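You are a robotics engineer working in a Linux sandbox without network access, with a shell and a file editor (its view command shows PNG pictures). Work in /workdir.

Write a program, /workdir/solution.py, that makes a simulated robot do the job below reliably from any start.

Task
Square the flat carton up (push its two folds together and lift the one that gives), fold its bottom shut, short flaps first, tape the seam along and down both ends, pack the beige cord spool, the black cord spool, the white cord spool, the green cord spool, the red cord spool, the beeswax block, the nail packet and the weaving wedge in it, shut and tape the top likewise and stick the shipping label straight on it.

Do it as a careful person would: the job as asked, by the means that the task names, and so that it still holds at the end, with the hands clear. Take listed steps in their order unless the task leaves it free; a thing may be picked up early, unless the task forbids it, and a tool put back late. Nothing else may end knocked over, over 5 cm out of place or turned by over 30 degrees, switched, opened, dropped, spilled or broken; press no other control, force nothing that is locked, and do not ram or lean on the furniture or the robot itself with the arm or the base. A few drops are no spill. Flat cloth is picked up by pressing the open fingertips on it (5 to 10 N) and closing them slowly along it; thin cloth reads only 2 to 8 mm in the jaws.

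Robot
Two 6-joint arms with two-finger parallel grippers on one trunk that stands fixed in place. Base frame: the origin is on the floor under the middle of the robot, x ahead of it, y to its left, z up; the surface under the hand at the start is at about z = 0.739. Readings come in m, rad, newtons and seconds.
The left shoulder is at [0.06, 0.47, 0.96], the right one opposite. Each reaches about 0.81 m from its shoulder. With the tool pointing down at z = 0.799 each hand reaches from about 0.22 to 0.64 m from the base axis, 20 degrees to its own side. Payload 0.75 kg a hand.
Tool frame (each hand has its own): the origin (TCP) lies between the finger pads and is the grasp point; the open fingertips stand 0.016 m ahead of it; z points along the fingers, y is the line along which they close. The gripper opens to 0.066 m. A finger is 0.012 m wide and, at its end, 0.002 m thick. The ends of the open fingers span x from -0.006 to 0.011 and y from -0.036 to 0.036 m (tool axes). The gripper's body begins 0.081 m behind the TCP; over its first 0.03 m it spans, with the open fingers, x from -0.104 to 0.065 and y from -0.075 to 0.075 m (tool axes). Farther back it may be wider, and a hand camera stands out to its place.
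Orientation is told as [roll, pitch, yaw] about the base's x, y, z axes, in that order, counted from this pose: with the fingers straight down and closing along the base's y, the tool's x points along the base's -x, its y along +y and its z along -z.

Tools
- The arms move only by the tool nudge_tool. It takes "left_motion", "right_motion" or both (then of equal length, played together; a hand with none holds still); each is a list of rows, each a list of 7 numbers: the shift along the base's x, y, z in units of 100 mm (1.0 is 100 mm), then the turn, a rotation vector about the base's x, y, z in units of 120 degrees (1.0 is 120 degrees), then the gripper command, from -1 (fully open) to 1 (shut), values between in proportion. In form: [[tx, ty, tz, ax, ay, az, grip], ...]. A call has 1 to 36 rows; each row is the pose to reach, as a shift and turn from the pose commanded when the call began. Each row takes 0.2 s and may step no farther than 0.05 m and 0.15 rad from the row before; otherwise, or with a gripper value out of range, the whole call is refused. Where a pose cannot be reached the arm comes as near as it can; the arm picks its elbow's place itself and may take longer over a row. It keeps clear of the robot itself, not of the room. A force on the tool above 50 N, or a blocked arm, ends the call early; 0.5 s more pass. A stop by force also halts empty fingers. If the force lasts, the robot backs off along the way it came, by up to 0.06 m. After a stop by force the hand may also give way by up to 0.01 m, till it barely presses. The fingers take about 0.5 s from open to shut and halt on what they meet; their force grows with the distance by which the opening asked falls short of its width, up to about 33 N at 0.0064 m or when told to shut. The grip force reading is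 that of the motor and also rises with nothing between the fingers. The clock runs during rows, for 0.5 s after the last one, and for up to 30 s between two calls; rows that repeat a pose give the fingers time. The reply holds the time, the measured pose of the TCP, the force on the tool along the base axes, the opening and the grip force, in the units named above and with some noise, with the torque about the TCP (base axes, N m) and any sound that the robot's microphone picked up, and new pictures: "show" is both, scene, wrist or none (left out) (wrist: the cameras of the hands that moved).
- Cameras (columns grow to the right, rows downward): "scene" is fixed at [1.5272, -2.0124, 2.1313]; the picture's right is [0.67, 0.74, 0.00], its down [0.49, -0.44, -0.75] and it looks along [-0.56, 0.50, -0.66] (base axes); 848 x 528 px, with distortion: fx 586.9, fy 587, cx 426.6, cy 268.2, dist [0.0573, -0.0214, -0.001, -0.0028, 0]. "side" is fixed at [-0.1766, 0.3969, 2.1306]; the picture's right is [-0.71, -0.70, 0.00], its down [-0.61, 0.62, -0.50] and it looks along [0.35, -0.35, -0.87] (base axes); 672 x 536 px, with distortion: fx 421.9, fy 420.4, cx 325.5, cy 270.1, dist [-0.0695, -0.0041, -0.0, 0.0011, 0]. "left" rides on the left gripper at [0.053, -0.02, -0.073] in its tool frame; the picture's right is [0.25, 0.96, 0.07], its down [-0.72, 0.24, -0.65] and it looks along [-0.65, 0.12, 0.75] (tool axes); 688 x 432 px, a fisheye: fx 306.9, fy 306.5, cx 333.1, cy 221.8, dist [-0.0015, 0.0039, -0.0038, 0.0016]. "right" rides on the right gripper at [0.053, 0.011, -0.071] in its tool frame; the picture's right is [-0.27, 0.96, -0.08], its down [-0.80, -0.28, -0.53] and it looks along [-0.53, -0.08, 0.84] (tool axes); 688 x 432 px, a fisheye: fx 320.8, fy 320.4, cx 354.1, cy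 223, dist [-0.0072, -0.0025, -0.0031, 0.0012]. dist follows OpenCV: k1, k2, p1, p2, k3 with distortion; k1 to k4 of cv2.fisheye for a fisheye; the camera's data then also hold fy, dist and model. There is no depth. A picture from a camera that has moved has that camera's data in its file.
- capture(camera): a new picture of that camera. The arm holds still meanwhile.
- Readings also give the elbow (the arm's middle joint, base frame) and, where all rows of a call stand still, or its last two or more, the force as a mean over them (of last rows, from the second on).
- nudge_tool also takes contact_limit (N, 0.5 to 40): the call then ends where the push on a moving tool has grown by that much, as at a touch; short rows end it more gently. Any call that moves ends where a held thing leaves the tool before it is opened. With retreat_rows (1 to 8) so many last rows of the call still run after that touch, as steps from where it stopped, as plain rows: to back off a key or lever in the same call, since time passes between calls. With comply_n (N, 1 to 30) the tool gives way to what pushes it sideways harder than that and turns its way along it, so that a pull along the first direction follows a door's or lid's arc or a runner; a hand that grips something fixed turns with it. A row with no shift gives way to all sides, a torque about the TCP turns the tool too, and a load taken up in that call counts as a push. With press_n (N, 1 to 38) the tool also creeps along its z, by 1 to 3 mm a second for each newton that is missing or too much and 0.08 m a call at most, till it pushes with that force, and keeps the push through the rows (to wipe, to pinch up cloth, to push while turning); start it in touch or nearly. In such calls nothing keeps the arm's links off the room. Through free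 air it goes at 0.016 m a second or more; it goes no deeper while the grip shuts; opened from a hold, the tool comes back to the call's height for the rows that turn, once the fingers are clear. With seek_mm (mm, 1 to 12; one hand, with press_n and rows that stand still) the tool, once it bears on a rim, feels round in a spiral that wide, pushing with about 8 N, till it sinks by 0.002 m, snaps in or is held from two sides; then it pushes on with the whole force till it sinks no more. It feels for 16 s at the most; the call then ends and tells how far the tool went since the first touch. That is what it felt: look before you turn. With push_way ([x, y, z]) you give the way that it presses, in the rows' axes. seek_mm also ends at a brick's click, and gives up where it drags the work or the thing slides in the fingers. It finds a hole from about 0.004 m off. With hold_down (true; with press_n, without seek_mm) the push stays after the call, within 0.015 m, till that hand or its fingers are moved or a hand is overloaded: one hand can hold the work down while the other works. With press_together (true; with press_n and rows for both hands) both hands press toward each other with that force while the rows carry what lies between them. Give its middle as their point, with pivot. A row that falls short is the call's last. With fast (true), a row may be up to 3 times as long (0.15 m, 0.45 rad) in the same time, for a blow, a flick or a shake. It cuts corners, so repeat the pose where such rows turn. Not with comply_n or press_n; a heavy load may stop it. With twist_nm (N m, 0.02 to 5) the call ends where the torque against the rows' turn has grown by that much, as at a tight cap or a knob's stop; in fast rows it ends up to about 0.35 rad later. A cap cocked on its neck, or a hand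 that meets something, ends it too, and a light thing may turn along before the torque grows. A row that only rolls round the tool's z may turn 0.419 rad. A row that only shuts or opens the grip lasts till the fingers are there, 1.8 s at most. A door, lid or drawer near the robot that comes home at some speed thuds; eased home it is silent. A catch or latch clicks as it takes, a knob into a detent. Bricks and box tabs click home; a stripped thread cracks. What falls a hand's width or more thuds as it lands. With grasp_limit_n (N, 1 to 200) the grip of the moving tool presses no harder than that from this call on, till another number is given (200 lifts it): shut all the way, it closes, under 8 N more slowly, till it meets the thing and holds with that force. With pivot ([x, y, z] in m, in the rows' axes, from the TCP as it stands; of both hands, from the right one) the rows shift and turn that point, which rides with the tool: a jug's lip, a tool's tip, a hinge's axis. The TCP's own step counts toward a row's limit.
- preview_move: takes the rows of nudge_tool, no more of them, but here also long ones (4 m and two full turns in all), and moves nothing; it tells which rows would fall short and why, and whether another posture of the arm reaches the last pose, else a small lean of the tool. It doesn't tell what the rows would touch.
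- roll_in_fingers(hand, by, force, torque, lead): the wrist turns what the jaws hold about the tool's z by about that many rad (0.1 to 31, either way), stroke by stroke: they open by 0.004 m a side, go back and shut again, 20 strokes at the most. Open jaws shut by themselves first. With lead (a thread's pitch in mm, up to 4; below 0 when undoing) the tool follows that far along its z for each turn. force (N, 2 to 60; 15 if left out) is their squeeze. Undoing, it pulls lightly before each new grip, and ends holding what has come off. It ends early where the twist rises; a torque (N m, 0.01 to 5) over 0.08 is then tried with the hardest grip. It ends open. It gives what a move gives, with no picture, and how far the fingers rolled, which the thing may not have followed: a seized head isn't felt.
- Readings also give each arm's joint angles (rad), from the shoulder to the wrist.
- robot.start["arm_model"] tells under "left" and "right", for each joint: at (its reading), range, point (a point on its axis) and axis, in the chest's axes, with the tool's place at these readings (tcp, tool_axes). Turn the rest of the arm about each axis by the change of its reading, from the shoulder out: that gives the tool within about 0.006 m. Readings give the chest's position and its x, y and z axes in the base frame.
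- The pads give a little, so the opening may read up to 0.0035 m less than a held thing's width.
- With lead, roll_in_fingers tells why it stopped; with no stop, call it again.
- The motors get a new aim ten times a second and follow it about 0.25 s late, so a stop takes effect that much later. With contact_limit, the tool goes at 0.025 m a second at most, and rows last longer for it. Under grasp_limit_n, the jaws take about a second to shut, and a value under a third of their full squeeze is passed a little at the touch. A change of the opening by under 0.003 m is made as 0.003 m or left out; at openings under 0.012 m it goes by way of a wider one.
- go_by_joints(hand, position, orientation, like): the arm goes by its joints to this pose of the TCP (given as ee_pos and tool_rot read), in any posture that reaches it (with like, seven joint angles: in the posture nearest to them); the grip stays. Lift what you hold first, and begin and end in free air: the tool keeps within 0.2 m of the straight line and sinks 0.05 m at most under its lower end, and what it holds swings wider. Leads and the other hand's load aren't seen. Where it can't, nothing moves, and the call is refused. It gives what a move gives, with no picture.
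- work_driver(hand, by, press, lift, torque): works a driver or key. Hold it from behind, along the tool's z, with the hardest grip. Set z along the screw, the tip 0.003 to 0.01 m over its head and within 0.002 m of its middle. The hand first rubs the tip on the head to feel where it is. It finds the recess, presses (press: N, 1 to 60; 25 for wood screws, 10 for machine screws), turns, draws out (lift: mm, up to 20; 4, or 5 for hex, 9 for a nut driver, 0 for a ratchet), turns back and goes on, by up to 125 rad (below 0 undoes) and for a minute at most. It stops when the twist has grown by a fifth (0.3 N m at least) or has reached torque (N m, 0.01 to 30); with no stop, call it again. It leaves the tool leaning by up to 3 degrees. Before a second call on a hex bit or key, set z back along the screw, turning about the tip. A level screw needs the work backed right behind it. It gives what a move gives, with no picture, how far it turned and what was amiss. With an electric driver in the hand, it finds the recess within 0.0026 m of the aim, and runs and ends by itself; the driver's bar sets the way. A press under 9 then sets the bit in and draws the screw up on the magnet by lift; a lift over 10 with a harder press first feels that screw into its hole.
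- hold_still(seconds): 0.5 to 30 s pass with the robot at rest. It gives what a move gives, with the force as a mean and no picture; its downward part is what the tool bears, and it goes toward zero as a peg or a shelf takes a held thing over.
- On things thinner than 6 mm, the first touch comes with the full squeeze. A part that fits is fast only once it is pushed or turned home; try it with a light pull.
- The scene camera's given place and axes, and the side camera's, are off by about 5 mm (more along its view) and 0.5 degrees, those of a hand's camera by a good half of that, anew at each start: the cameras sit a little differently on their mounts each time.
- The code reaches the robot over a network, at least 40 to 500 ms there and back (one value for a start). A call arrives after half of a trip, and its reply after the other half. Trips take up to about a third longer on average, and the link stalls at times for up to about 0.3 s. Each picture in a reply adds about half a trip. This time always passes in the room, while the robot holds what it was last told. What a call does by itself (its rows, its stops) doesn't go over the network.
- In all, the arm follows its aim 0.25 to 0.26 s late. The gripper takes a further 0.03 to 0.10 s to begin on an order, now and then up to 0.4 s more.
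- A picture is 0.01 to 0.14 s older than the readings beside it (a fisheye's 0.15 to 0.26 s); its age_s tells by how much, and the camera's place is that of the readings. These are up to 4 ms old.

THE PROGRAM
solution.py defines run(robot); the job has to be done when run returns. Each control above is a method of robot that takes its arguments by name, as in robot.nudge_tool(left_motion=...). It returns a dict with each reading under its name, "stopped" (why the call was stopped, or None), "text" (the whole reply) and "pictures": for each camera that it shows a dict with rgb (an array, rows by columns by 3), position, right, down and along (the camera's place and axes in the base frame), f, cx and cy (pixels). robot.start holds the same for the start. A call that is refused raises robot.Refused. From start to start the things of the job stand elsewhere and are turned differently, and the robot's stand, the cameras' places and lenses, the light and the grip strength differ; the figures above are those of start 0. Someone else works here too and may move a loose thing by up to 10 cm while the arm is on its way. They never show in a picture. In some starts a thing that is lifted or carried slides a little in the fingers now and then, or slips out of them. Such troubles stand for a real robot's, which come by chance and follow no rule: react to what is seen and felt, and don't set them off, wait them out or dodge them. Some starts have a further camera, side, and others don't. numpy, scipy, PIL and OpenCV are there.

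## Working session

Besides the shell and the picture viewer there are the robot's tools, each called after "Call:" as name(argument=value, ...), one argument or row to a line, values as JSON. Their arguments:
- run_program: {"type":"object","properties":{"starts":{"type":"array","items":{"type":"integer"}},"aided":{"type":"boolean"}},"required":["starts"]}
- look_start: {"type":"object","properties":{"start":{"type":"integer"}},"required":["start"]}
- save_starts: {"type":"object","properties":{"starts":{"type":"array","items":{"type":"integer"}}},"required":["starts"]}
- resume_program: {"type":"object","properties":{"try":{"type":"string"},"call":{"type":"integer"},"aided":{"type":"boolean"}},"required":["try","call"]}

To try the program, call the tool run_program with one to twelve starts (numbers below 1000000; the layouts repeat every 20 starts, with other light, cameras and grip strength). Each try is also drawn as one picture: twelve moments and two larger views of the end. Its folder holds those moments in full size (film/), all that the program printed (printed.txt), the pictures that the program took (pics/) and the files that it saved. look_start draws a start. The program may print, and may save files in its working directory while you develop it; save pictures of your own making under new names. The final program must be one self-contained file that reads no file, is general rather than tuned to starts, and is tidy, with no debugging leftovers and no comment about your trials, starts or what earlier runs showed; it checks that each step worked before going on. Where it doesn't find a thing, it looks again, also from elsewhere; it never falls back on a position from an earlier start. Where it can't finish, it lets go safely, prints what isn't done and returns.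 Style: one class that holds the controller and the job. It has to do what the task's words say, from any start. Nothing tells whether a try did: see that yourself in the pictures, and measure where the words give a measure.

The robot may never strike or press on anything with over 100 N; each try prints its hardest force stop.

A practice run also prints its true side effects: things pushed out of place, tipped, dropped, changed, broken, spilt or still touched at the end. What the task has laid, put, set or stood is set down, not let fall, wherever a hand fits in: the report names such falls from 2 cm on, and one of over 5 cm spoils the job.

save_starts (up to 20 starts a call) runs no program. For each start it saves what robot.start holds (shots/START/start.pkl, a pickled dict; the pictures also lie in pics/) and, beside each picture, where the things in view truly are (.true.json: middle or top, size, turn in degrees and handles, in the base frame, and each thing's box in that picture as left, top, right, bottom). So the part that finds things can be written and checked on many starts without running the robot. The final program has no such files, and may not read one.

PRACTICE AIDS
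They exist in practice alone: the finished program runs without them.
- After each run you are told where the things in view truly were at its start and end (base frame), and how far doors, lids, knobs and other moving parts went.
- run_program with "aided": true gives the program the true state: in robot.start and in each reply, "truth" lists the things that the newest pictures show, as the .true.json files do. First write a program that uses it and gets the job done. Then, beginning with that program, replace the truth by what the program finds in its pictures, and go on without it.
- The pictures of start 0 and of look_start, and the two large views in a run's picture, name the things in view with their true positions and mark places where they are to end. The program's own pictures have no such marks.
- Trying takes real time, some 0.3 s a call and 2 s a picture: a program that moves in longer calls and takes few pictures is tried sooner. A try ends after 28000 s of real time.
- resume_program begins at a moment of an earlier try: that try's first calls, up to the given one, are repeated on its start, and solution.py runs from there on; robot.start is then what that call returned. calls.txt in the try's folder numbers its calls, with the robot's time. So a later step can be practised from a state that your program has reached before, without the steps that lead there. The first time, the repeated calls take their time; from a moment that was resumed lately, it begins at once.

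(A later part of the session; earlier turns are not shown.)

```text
truly, at the start (base frame, m): beige cord spool middle [0.586, 0.422, 0.753], turned -78.0 degrees; flat carton inside top [0.417, 0.087, 0.819], turned -108.0 degrees; black cord spool middle [0.453, 0.315, 0.753], turned -35.0 degrees; white cord spool middle [0.36, 0.3, 0.753], turned 12.0 degrees; green cord spool middle [0.477, 0.423, 0.753], turned 86.0 degrees; red cord spool middle [0.365, 0.484, 0.753], turned 112.0 degrees; beeswax block middle [0.697, 0.434, 0.743], turned 111.0 degrees; nail packet middle [0.56, 0.25, 0.745], turned 82.0 degrees; weaving wedge middle [0.647, 0.249, 0.741], turned -84.0 degrees; shipping label middle [0.68, -0.277, 0.806], turned -112.0 degrees; flat carton back bottom flap middle [0.318, -0.059, 0.742], turned to 0.0 degrees (shut 90.0, open 0.0); flat carton front bottom flap middle [0.37, 0.102, 0.732], turned to 0.0 degrees (shut 90.0, open 0.0); flat carton left bottom flap middle [0.385, 0.134, 0.739], turned to 0.0 degrees (shut 90.0, open 0.0); flat carton back wall middle [0.407, -0.088, 0.742], turned to 178.0 degrees (shut 90.0, open 0.0); flat carton left wall middle [0.47, 0.107, 0.739], turned to 2.0 degrees (shut 90.0, open 0.0); flat carton back top flap middle [0.496, -0.117, 0.742], turned to 0.0 degrees (shut 90.0, open 0.0)
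truly, at the end (base frame, m): beige cord spool middle [0.368, -0.112, 0.76], turned -156.0 degrees; flat carton inside top [0.386, -0.019, 0.738], turned -70.0 degrees; black cord spool middle [0.46, -0.075, 0.76], turned -107.0 degrees; white cord spool middle [0.319, 0.045, 0.76], turned -28.0 degrees; green cord spool middle [0.4, 0.073, 0.76], turned 7.0 degrees; red cord spool middle [0.428, 0.014, 0.759], turned 35.0 degrees; beeswax block middle [0.411, -0.056, 0.75], turned 105.0 degrees; nail packet middle [0.346, -0.037, 0.752], turned 110.0 degrees; weaving wedge middle [0.347, -0.041, 0.776], turned -75.0 degrees; shipping label middle [0.351, -0.039, 0.836], turned 18.0 degrees; flat carton left top flap middle [0.361, 0.054, 0.83], turned to 89.9 degrees (shut 90.0, open 0.0); flat carton back top flap middle [0.346, -0.037, 0.834], turned to 90.2 degrees (shut 90.0, open 0.0); flat carton right top flap middle [0.412, -0.095, 0.83], turned to 89.9 degrees (shut 90.0, open 0.0); flat carton left wall middle [0.346, 0.094, 0.783], turned to 88.4 degrees (shut 90.0, open 0.0); flat carton front top flap middle [0.427, -0.004, 0.834], turned to 90.1 degrees (shut 90.0, open 0.0); flat carton back wall middle [0.306, -0.052, 0.783], turned to 91.6 degrees (shut 90.0, open 0.0)
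truly, parts that move: flat carton back bottom flap turns from 90 (shut) to 0 (open) degrees: 0 at the start, 0 to 90.3 on the way, 90 at the end; flat carton front bottom flap turns from 90 (shut) to 0 (open) degrees: 0 at the start, 0 to 90.3 on the way, 90 at the end; flat carton left bottom flap turns from 90 (shut) to 0 (open) degrees: 0 at the start, 0 to 100.8 on the way, 89.7 at the end; flat carton back wall turns from 90 (shut) to 0 (open) degrees: 178 at the start, 45 to 178 on the way, 91.6 at the end; flat carton left wall turns from 90 (shut) to 0 (open) degrees: 2 at the start, 2 to 135 on the way, 88.4 at the end; flat carton back top flap turns from 90 (shut) to 0 (open) degrees: 0 at the start, -4.1 to 90.3 on the way, 90.2 at the end; flat carton right bottom flap turns from 90 (shut) to 0 (open) degrees: -0 at the start, -0 to 98.3 on the way, 89.7 at the end; flat carton front top flap turns from 90 (shut) to 0 (open) degrees: 0 at the start, -3.9 to 90.3 on the way, 90.1 at the end

start 165: the program ran to its end; ended at 2051 s after 733 calls; force stops 0; side effects: none; picture: runs/117_start165/film.png
truly, at the start (base frame, m): flat carton middle [0.446, 0.099, 0.738], turned -93.0 degrees; beige cord spool middle [0.321, 0.315, 0.758], turned -113.0 degrees; flat carton inside top [0.401, 0.101, 0.825], turned -93.0 degrees; black cord spool middle [0.41, 0.344, 0.758], turned -51.0 degrees; white cord spool middle [0.437, 0.405, 0.758], turned -8.0 degrees; green cord spool middle [0.336, 0.425, 0.758], turned 80.0 degrees; red cord spool middle [0.534, 0.445, 0.758], turned 127.0 degrees; beeswax block middle [0.634, 0.436, 0.749], turned -79.0 degrees; nail packet middle [0.541, 0.336, 0.751], turned -75.0 degrees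; weaving wedge middle [0.604, 0.311, 0.746], turned -87.0 degrees; shipping label middle [0.576, -0.293, 0.811], turned -93.0 degrees; flat carton front bottom flap middle [0.352, 0.103, 0.738], turned to 0.0 degrees (shut 90.0, open 0.0); flat carton back bottom flap middle [0.343, -0.066, 0.748], turned to 0.0 degrees (shut 90.0, open 0.0); flat carton left bottom flap middle [0.357, 0.138, 0.745], turned to 0.0 degrees (shut 90.0, open 0.0); flat carton right bottom flap middle [0.345, -0.101, 0.741], turned to -0.0 degrees (shut 90.0, open 0.0); flat carton back wall middle [0.437, -0.071, 0.748], turned to 178.0 degrees (shut 90.0, open 0.0)
truly, at the end (base frame, m): flat carton middle [0.472, 0.009, 0.788], turned -71.0 degrees; beige cord spool middle [0.373, -0.102, 0.765], turned -126.0 degrees; flat carton inside top [0.39, -0.018, 0.744], turned -71.0 degrees; black cord spool middle [0.457, -0.072, 0.765], turned -119.0 degrees; white cord spool middle [0.32, 0.057, 0.765], turned -57.0 degrees; green cord spool middle [0.401, 0.086, 0.765], turned 25.0 degrees; red cord spool middle [0.433, 0.017, 0.763], turned 61.0 degrees; beeswax block middle [0.408, -0.041, 0.755], turned -73.0 degrees; nail packet middle [0.349, -0.019, 0.756], turned -73.0 degrees; weaving wedge middle [0.35, -0.027, 0.78], turned -70.0 degrees; shipping label middle [0.354, -0.038, 0.841], turned 19.0 degrees; flat carton left top flap middle [0.365, 0.056, 0.835], turned to 89.9 degrees (shut 90.0, open 0.0); flat carton back top flap middle [0.348, -0.033, 0.839], turned to 90.2 degrees (shut 90.0, open 0.0); flat carton right top flap middle [0.415, -0.093, 0.835], turned to 89.9 degrees (shut 90.0, open 0.0); flat carton left wall middle [0.351, 0.097, 0.788], turned to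 89.8 degrees (shut 90.0, open 0.0); flat carton back wall middle [0.308, -0.046, 0.788], turned to 90.2 degrees (shut 90.0, open 0.0)
truly, parts that move: flat carton front bottom flap turns from 90 (shut) to 0 (open) degrees: 0 at the start, 0 to 90.3 on the way, 90 at the end; flat carton back bottom flap turns from 90 (shut) to 0 (open) degrees: 0 at the start, 0 to 90.3 on the way, 90.1 at the end; flat carton left bottom flap turns from 90 (shut) to 0 (open) degrees: 0 at the start, 0 to 101 on the way, 89.7 at the end; flat carton right bottom flap turns from 90 (shut) to 0 (open) degrees: -0 at the start, -0 to 96.6 on the way, 89.7 at the end; flat carton back wall turns from 90 (shut) to 0 (open) degrees: 178 at the start, 45 to 178 on the way, 90.2 at the end; flat carton left wall turns from 90 (shut) to 0 (open) degrees: 2 at the start, 2 to 135 on the way, 89.8 at the end; flat carton back top flap turns from 90 (shut) to 0 (open) degrees: 0 at the start, -2.4 to 90.3 on the way, 90.2 at the end; flat carton front top flap turns from 90 (shut) to 0 (open) degrees: 0 at the start, -1.9 to 90.3 on the way, 90.1 at the end

start 166: the program ran to its end; ended at 1876 s after 796 calls; force stops 0; side effects: none; picture: runs/117_start166/film.png
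truly, at the start (base frame, m): flat carton middle [0.43, 0.1, 0.745], turned -98.0 degrees; beige cord spool middle [0.445, 0.257, 0.766], turned -73.0 degrees; flat carton inside top [0.386, 0.106, 0.832], turned -98.0 degrees; black cord spool middle [0.634, 0.379, 0.766], turned -57.0 degrees; white cord spool middle [0.326, 0.384, 0.766], turned -23.0 degrees; green cord spool middle [0.354, 0.302, 0.766], turned 70.0 degrees; red cord spool middle [0.39, 0.479, 0.766], turned 118.0 degrees; beeswax block middle [0.536, 0.261, 0.755], turned -103.0 degrees; nail packet middle [0.502, 0.405, 0.759], turned -1.0 degrees; weaving wedge middle [0.615, 0.241, 0.754], turned -91.0 degrees; shipping label middle [0.483, -0.301, 0.818], turned -101.0 degrees; flat carton back bottom flap middle [0.314, -0.056, 0.755], turned to 0.0 degrees (shut 90.0, open 0.0); flat carton back wall middle [0.407, -0.068, 0.755], turned to 178.0 degrees (shut 90.0, open 0.0); flat carton front bottom flap middle [0.337, 0.113, 0.745], turned to 0.0 degrees (shut 90.0, open 0.0); flat carton left bottom flap middle [0.345, 0.147, 0.752], turned to 0.0 degrees (shut 90.0, open 0.0); flat carton left wall middle [0.434, 0.135, 0.752], turned to 2.0 degrees (shut 90.0, open 0.0)
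truly, at the end (base frame, m): flat carton middle [0.473, 0.003, 0.796], turned -69.0 degrees; beige cord spool middle [0.375, -0.117, 0.773], turned -83.0 degrees; flat carton inside top [0.392, -0.027, 0.751], turned -69.0 degrees; black cord spool middle [0.468, -0.088, 0.773], turned -121.0 degrees; white cord spool middle [0.315, 0.036, 0.773], turned -87.0 degrees; green cord spool middle [0.403, 0.069, 0.773], turned 23.0 degrees; red cord spool middle [0.444, 0.003, 0.771], turned 56.0 degrees; beeswax block middle [0.411, -0.063, 0.762], turned -72.0 degrees; nail packet middle [0.354, -0.04, 0.764], turned -71.0 degrees; weaving wedge middle [0.353, -0.048, 0.79], turned -72.0 degrees; shipping label middle [0.356, -0.045, 0.848], turned 22.0 degrees; flat carton left top flap middle [0.364, 0.046, 0.843], turned to 89.9 degrees (shut 90.0, open 0.0); flat carton back top flap middle [0.351, -0.043, 0.846], turned to 90.2 degrees (shut 90.0, open 0.0); flat carton right top flap middle [0.419, -0.101, 0.843], turned to 89.9 degrees (shut 90.0, open 0.0); flat carton left wall middle [0.349, 0.087, 0.796], turned to 89.6 degrees (shut 90.0, open 0.0); flat carton back wall middle [0.311, -0.058, 0.796], turned to 90.4 degrees (shut 90.0, open 0.0)
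truly, parts that move: flat carton back bottom flap turns from 90 (shut) to 0 (open) degrees: 0 at the start, 0 to 90.3 on the way, 90.1 at the end; flat carton back wall turns from 90 (shut) to 0 (open) degrees: 178 at the start, 45 to 178 on the way, 90.4 at the end; flat carton front bottom flap turns from 90 (shut) to 0 (open) degrees: 0 at the start, 0 to 90.3 on the way, 90 at the end; flat carton left bottom flap turns from 90 (shut) to 0 (open) degrees: 0 at the start, 0 to 106.6 on the way, 89.7 at the end; flat carton left wall turns from 90 (shut) to 0 (open) degrees: 2 at the start, 2 to 135 on the way, 89.6 at the end; flat carton right bottom flap turns from 90 (shut) to 0 (open) degrees: -0 at the start, -0 to 96.9 on the way, 89.7 at the end; flat carton back top flap turns from 90 (shut) to 0 (open) degrees: 0 at the start, -4.8 to 90.3 on the way, 90.2 at the end; flat carton front top flap turns from 90 (shut) to 0 (open) degrees: 0 at the start, -3.7 to 90.3 on the way, 90.1 at the end
Trouble: the white cord spool is not where it was

start 167: the program ran to its end; ended at 2110 s after 838 calls; force stops 0; side effects: none; picture: runs/117_start167/film.png
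truly, at the start (base frame, m): flat carton middle [0.447, 0.066, 0.745], turned -96.0 degrees; beige cord spool middle [0.379, 0.359, 0.765], turned -93.0 degrees; flat carton inside top [0.403, 0.071, 0.831], turned -96.0 degrees; black cord spool middle [0.476, 0.272, 0.765], turned -45.0 degrees; white cord spool middle [0.536, 0.366, 0.765], turned -4.0 degrees; green cord spool middle [0.334, 0.305, 0.765], turned 31.0 degrees; red cord spool middle [0.453, 0.342, 0.765], turned 115.0 degrees; beeswax block middle [0.568, 0.27, 0.754], turned -69.0 degrees; nail packet middle [0.666, 0.356, 0.757], turned -61.0 degrees; weaving wedge middle [0.636, 0.19, 0.753], turned -95.0 degrees; shipping label middle [0.557, -0.332, 0.818], turned -96.0 degrees; flat carton back bottom flap middle [0.336, -0.093, 0.755], turned to 0.0 degrees (shut 90.0, open 0.0); flat carton front bottom flap middle [0.354, 0.076, 0.745], turned to 0.0 degrees (shut 90.0, open 0.0); flat carton right bottom flap middle [0.337, -0.129, 0.748], turned to -0.0 degrees (shut 90.0, open 0.0); flat carton left bottom flap middle [0.361, 0.11, 0.752], turned to 0.0 degrees (shut 90.0, open 0.0); flat carton back wall middle [0.43, -0.103, 0.755], turned to 178.0 degrees (shut 90.0, open 0.0)
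truly, at the end (base frame, m): beige cord spool middle [0.365, -0.097, 0.772], turned 148.0 degrees; black cord spool middle [0.462, -0.063, 0.772], turned -64.0 degrees; white cord spool middle [0.309, 0.051, 0.772], turned -81.0 degrees; green cord spool middle [0.398, 0.083, 0.772], turned -56.0 degrees; red cord spool middle [0.426, 0.03, 0.77], turned 56.0 degrees; beeswax block middle [0.401, -0.041, 0.761], turned -70.0 degrees; nail packet middle [0.343, -0.024, 0.764], turned -69.0 degrees; weaving wedge middle [0.346, -0.024, 0.788], turned -70.0 degrees; shipping label middle [0.348, -0.024, 0.848], turned 22.0 degrees; flat carton left top flap middle [0.356, 0.066, 0.842], turned to 89.9 degrees (shut 90.0, open 0.0); flat carton back top flap middle [0.343, -0.026, 0.846], turned to 90.2 degrees (shut 90.0, open 0.0); flat carton right top flap middle [0.409, -0.082, 0.842], turned to 89.9 degrees (shut 90.0, open 0.0); flat carton left wall middle [0.339, 0.106, 0.795], turned to 87.9 degrees (shut 90.0, open 0.0); flat carton back wall middle [0.303, -0.042, 0.795], turned to 92.1 degrees (shut 90.0, open 0.0); flat carton front top flap middle [0.422, 0.01, 0.846], turned to 90.1 degrees (shut 90.0, open 0.0)
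truly, parts that move: flat carton back bottom flap turns from 90 (shut) to 0 (open) degrees: 0 at the start, 0 to 90.3 on the way, 90.1 at the end; flat carton front bottom flap turns from 90 (shut) to 0 (open) degrees: 0 at the start, 0 to 90.3 on the way, 90 at the end; flat carton right bottom flap turns from 90 (shut) to 0 (open) degrees: -0 at the start, -0 to 101.2 on the way, 89.7 at the end; flat carton left bottom flap turns from 90 (shut) to 0 (open) degrees: 0 at the start, 0 to 98.1 on the way, 89.7 at the end; flat carton back wall turns from 90 (shut) to 0 (open) degrees: 178 at the start, 45 to 178 on the way, 92.1 at the end; flat carton left wall turns from 90 (shut) to 0 (open) degrees: 2 at the start, 2 to 135 on the way, 87.9 at the end; flat carton back top flap turns from 90 (shut) to 0 (open) degrees: 0 at the start, -4.4 to 90.3 on the way, 90.2 at the end; flat carton front top flap turns from 90 (shut) to 0 (open) degrees: 0 at the start, -4.2 to 90.3 on the way, 90.1 at the end
Trouble: the red cord spool is not where it was

start 168: the program ran to its end; ended at 1829 s after 773 calls; force stops 0; side effects: none; picture: runs/117_start168/film.png
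truly, at the start (base frame, m): flat carton middle [0.463, 0.072, 0.745], turned -94.0 degrees; beige cord spool middle [0.38, 0.378, 0.765], turned -79.0 degrees; flat carton inside top [0.418, 0.075, 0.832], turned -94.0 degrees; black cord spool middle [0.419, 0.291, 0.765], turned -77.0 degrees; white cord spool middle [0.471, 0.347, 0.765], turned 3.0 degrees; green cord spool middle [0.537, 0.357, 0.765], turned 58.0 degrees; red cord spool middle [0.346, 0.288, 0.765], turned 77.0 degrees; beeswax block middle [0.549, 0.279, 0.756], turned -104.0 degrees; nail packet middle [0.673, 0.354, 0.758], turned -81.0 degrees; weaving wedge middle [0.638, 0.232, 0.753], turned -122.0 degrees; shipping label middle [0.582, -0.324, 0.819], turned -94.0 degrees; flat carton front bottom flap middle [0.369, 0.079, 0.745], turned to 0.0 degrees (shut 90.0, open 0.0); flat carton left bottom flap middle [0.376, 0.114, 0.752], turned to 0.0 degrees (shut 90.0, open 0.0); flat carton back bottom flap middle [0.356, -0.09, 0.755], turned to 0.0 degrees (shut 90.0, open 0.0); flat carton left wall middle [0.466, 0.107, 0.752], turned to 2.0 degrees (shut 90.0, open 0.0); flat carton back wall middle [0.45, -0.098, 0.755], turned to 178.0 degrees (shut 90.0, open 0.0)
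truly, at the end (base frame, m): beige cord spool middle [0.377, -0.105, 0.772], turned -115.0 degrees; flat carton inside top [0.391, -0.013, 0.751], turned -70.0 degrees; black cord spool middle [0.46, -0.074, 0.772], turned -141.0 degrees; white cord spool middle [0.323, 0.052, 0.772], turned -87.0 degrees; green cord spool middle [0.404, 0.078, 0.772], turned 38.0 degrees; red cord spool middle [0.433, 0.022, 0.771], turned 35.0 degrees; beeswax block middle [0.409, -0.052, 0.763], turned -71.0 degrees; nail packet middle [0.352, -0.028, 0.764], turned -73.0 degrees; weaving wedge middle [0.348, -0.026, 0.788], turned 108.0 degrees; shipping label middle [0.352, -0.031, 0.848], turned 21.0 degrees; flat carton back top flap middle [0.352, -0.032, 0.846], turned to 90.2 degrees (shut 90.0, open 0.0); flat carton left top flap middle [0.366, 0.059, 0.843], turned to 89.9 degrees (shut 90.0, open 0.0); flat carton right top flap middle [0.418, -0.089, 0.843], turned to 89.9 degrees (shut 90.0, open 0.0); flat carton left wall middle [0.35, 0.1, 0.796], turned to 88.5 degrees (shut 90.0, open 0.0); flat carton back wall middle [0.311, -0.047, 0.796], turned to 91.5 degrees (shut 90.0, open 0.0); flat carton front top flap middle [0.432, 0.002, 0.846], turned to 90.1 degrees (shut 90.0, open 0.0)
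truly, parts that move: flat carton front bottom flap turns from 90 (shut) to 0 (open) degrees: 0 at the start, 0 to 90.3 on the way, 90 at the end; flat carton left bottom flap turns from 90 (shut) to 0 (open) degrees: 0 at the start, 0 to 98.5 on the way, 89.7 at the end; flat carton back bottom flap turns from 90 (shut) to 0 (open) degrees: 0 at the start, 0 to 90.3 on the way, 90 at the end; flat carton left wall turns from 90 (shut) to 0 (open) degrees: 2 at the start, 2 to 135 on the way, 88.5 at the end; flat carton back wall turns from 90 (shut) to 0 (open) degrees: 178 at the start, 45 to 178 on the way, 91.5 at the end; flat carton right bottom flap turns from 90 (shut) to 0 (open) degrees: -0 at the start, -0 to 97 on the way, 89.7 at the end; flat carton back top flap turns from 90 (shut) to 0 (open) degrees: 0 at the start, -6.1 to 90.3 on the way, 90.2 at the end; flat carton right wall turns from 90 (shut) to 0 (open) degrees: 2 at the start, 2 to 135 on the way, 88.5 at the end

start 169: the program ran to its end; ended at 1975 s after 784 calls; force stops 0; side effects: none; picture: runs/117_start169/film.png
truly, at the start (base frame, m): flat carton middle [0.423, 0.137, 0.739], turned -85.0 degrees; beige cord spool middle [0.469, 0.463, 0.76], turned -79.0 degrees; flat carton inside top [0.378, 0.133, 0.826], turned -85.0 degrees; black cord spool middle [0.366, 0.366, 0.76], turned -18.0 degrees; white cord spool middle [0.279, 0.354, 0.76], turned 27.0 degrees; green cord spool middle [0.259, 0.475, 0.76], turned 78.0 degrees; red cord spool middle [0.374, 0.445, 0.76], turned 101.0 degrees; beeswax block middle [0.48, 0.358, 0.75], turned -82.0 degrees; nail packet middle [0.577, 0.457, 0.754], turned -105.0 degrees; weaving wedge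 middle [0.544, 0.328, 0.748], turned -80.0 degrees; shipping label middle [0.602, -0.235, 0.813], turned -85.0 degrees; flat carton back bottom flap middle [0.342, -0.04, 0.749], turned to 0.0 degrees (shut 90.0, open 0.0); flat carton front bottom flap middle [0.329, 0.129, 0.739], turned to 0.0 degrees (shut 90.0, open 0.0); flat carton back wall middle [0.436, -0.033, 0.749], turned to 178.0 degrees (shut 90.0, open 0.0); flat carton left bottom flap middle [0.33, 0.165, 0.746], turned to 0.0 degrees (shut 90.0, open 0.0); flat carton left wall middle [0.42, 0.172, 0.746], turned to 2.0 degrees (shut 90.0, open 0.0)
truly, at the end (base frame, m): beige cord spool middle [0.375, -0.111, 0.767], turned -175.0 degrees; black cord spool middle [0.461, -0.077, 0.767], turned -95.0 degrees; white cord spool middle [0.305, 0.046, 0.767], turned -59.0 degrees; green cord spool middle [0.395, 0.084, 0.767], turned 7.0 degrees; red cord spool middle [0.439, 0.014, 0.765], turned 37.0 degrees; beeswax block middle [0.406, -0.052, 0.757], turned -72.0 degrees; nail packet middle [0.351, -0.027, 0.759], turned 106.0 degrees; weaving wedge middle [0.349, -0.036, 0.785], turned -71.0 degrees; shipping label middle [0.354, -0.033, 0.842], turned 20.0 degrees; flat carton left top flap middle [0.364, 0.058, 0.837], turned to 89.9 degrees (shut 90.0, open 0.0); flat carton back top flap middle [0.349, -0.032, 0.84], turned to 90.1 degrees (shut 90.0, open 0.0); flat carton right top flap middle [0.416, -0.09, 0.837], turned to 89.9 degrees (shut 90.0, open 0.0); flat carton left wall middle [0.349, 0.099, 0.79], turned to 88.9 degrees (shut 90.0, open 0.0); flat carton back wall middle [0.309, -0.046, 0.79], turned to 91.1 degrees (shut 90.0, open 0.0); flat carton front top flap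 middle [0.43, 0.0, 0.84], turned to 90.1 degrees (shut 90.0, open 0.0)
truly, parts that move: flat carton back bottom flap turns from 90 (shut) to 0 (open) degrees: 0 at the start, 0 to 90.3 on the way, 90 at the end; flat carton front bottom flap turns from 90 (shut) to 0 (open) degrees: 0 at the start, 0 to 90.3 on the way, 90 at the end; flat carton back wall turns from 90 (shut) to 0 (open) degrees: 178 at the start, 45 to 178 on the way, 91.1 at the end; flat carton left bottom flap turns from 90 (shut) to 0 (open) degrees: 0 at the start, 0 to 97.9 on the way, 89.7 at the end; flat carton left wall turns from 90 (shut) to 0 (open) degrees: 2 at the start, 2 to 135 on the way, 88.9 at the end; flat carton right bottom flap turns from 90 (shut) to 0 (open) degrees: -0 at the start, -0 to 96.9 on the way, 89.7 at the end; flat carton back top flap turns from 90 (shut) to 0 (open) degrees: 0 at the start, -5 to 90.3 on the way, 90.1 at the end; flat carton front top flap turns from 90 (shut) to 0 (open) degrees: 0 at the start, -5 to 90.3 on the way, 90.1 at the end
Trouble: the white cord spool is not where it was
```

```bash
cd /workdir; python3 dev/ck.py '117*' && cp /tmp/m.png /tmp/sheet117.png; python3 - <<'E'
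import re
for r in ('117_start164',):
    L=[l.split() for l in open(f'runs/{r}/calls.txt')]
    s=''
    for l in L:
        if not l[0].isdigit() or not 85<int(l[0])<590: continue
        c={'nudge_tool':'n','hold_still':'','capture':'C','go_by_joints':'J'}.get(l[3],'?')
        if c=='C' and s.endswith('nnnnnnn'): s+=f'[{l[0]}]'
        s+=c
    print(r, re.sub(r'n{4,}',lambda m:f'n{len(m.group())} ',s))
E
sed -n 1,48p dev/src/30_open.py | cut -c1-190
```

```text
117_start164 CnJn16 [107]CnCn8 [120]CnCnCnCn8 [139]CnCn10 [156]CnCnCnCn6 CnCnCnCnnnCnCnCnnCn7 [206]CCCn35 [247]CCn6 CnCnnCnCn7 [276]CnCnCnCnCnCn10 [303]CnCnCnCn7 [321]CnCnCnCnJnnCn18 [356]Cn18 [376]Cn18 [396]Cn18 [416]Cn19 [437]Cn11 [450]CnCnCnCnCnCnnnCn18 [490]Cn18 [510]Cn17 [529]CnCnCnCn6 CnCnCnCn8 [565]CnCnCnCn8 [584]CnCnn
    # ------------------------------------------------------------------ squaring the carton up

    def on_folds(self, left, right, yaw, tilts, force=0.0):
        """Both hands' shut fingertips on two points, leaning outward and pushing toward each other."""
        push = force * unit(right - left)
        return (Step(left, pointing(yaw - 90, 90 - tilts[0], 90), gap=0, push=push),
                Step(right, pointing(yaw + 90, 90 - tilts[1], 90), gap=0, push=-push))

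    def beside_folds(self, flat, out=0.0, up=0.0):
        """The hands at the two folds of the flat carton, `out` from them."""
        middle, v = flat[:3] + up * Z, heading(flat[3] + 90)
        return self.on_folds(middle + (0.122 + out) * v + 0.003 * Z, middle - (0.292 + out) * v + 0.003 * Z, flat[3], (26, 28))

    def make_room(self):
        """Slide the flat carton under two fingertips, if the hands gain room at its folds by it."""
        def room(flat):
            points = [hand_points(step) for step in self.beside_folds(flat, 0.012)]
            points += [self.lying_carton(*pose, 2).reshape(-1, 3) for pose in np.linspace(flat, self.flat, 3)[:2]]
            return min(clearance(np.concatenate(points), self.tools + [*self.goods.values()]), 0.006) - np.abs(flat - wish) @ [0.04, 0.02, 0, 1e-4]

        def on_top(flat, up, force=0.0):
            return [Step(step.point, pointing(flat[3] - 45 * SIDE[hand], 68), gap=0.015, push=-force * Z)
                    for hand, step in zip(HANDS, self.beside_folds(flat, -0.09, up))]

        wish = np.array([0.4, 0.085, self.table, 0])
        goal = max((np.array([x, y, self.table, share * self.flat[3]]) for x in np.arange(0.37, 0.44, 0.015)
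                    for y in np.arange(0.04, 0.13, 0.015) for share in (0, 0.5, 1)), key=room); log('room', goal, room(goal), room(self.flat))
        if room(goal) < room(self.flat) + 0.005:
            return
        down = [on_top(self.flat, 0.1), on_top(self.flat, 0.02)]
        slide = [on_top(flat, 0.011, 4) for flat in (self.flat, goal)]
        self.ready_both(down + slide)
        self.both(down, speed=0.12)
        self.both(slide, speed=0.03); self.dbg()
        self.both([on_top(goal, 0.018)], speed=0.003); self.dbg()
        self.both([on_top(goal, 0.15)], speed=0.15)
        self.flat = goal
        self.find_flat()

    def clear_fold(self):
        """Slide aside the goods that still stand in the left hand's way."""
        for name in list(self.goods):
            if clearance(hand_points(self.beside_folds(self.flat, 0.012)[0]), [self.goods[name]]) < -0.004:
                grasp = self.grasp_steps(self.goods[name], 0)
                if grasp:
                    self.seize(name, grasp)
                    self.slide_good(name, 0.05 * heading(self.flat[3] + 90))
```

View /tmp/sheet117.png

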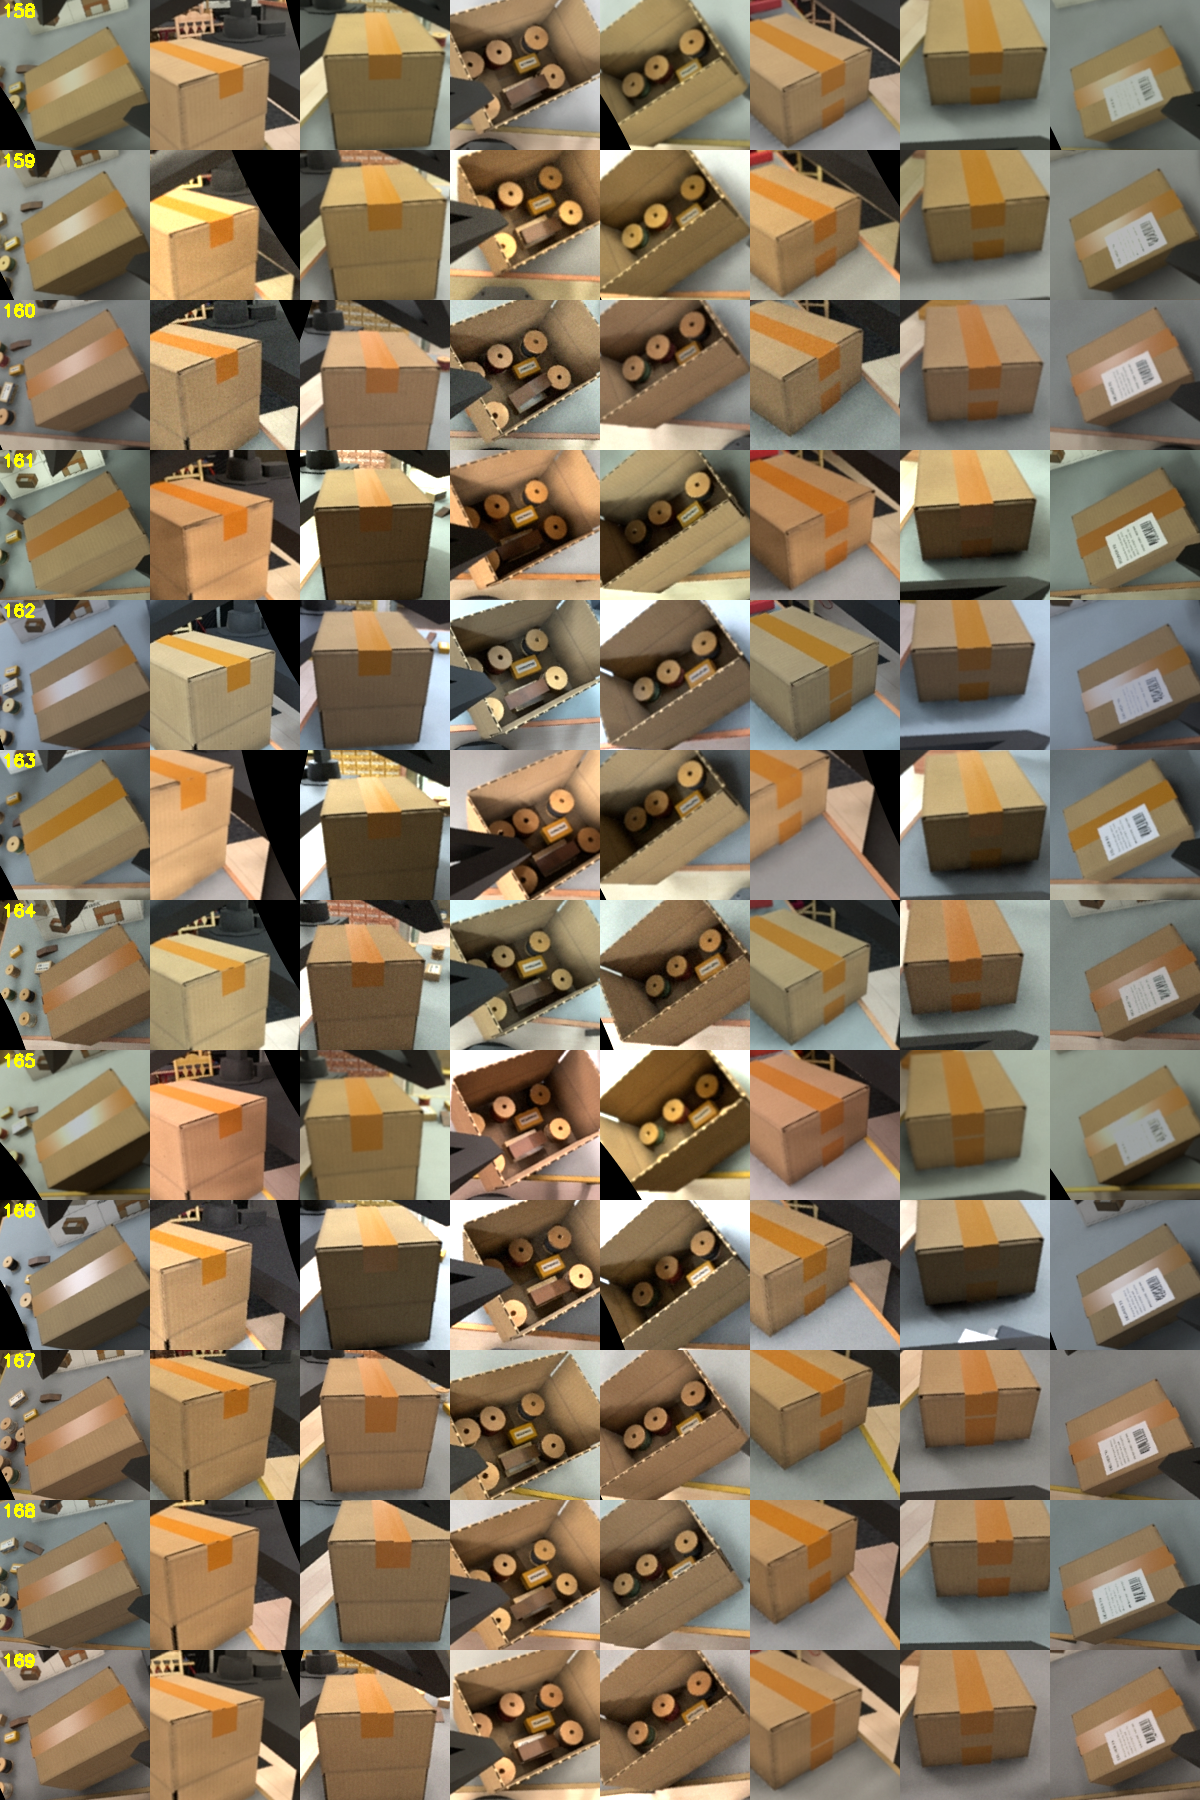

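Call:
save_starts(
  starts=[164],
)

```text
shots/164: start.pkl, pics/000_scene.true.json, pics/000_right.true.json, pics/000_left.true.json, pics/000_side.true.json
```

```bash
cd /workdir && cmp solution.py runs/117_start169/solution.py && cmp solution.py dev/final_v9.py && echo "solution.py = the version of run 117"; grep -nE 'open\(|pickle|truth|imwrite|/workdir|TODO|debug' solution.py; grep -n 'print(\|^class \|^def run' solution.py; grep -h 'Not done' runs/117_*/printed.txt | wc -l
```

```text
solution.py = the version of run 117
827:    def crack_open(self):
860:            lift = self.crack_open()
106:class Trouble(Exception):
252:class Box(namedtuple("Box", "rim azimuth")):
271:class CartonPacker:
1545:                print(f"Trouble: {trouble}")
1561:            print("Not done:", ", ".join(name for name, _ in steps))
1564:def run(robot):
0
```

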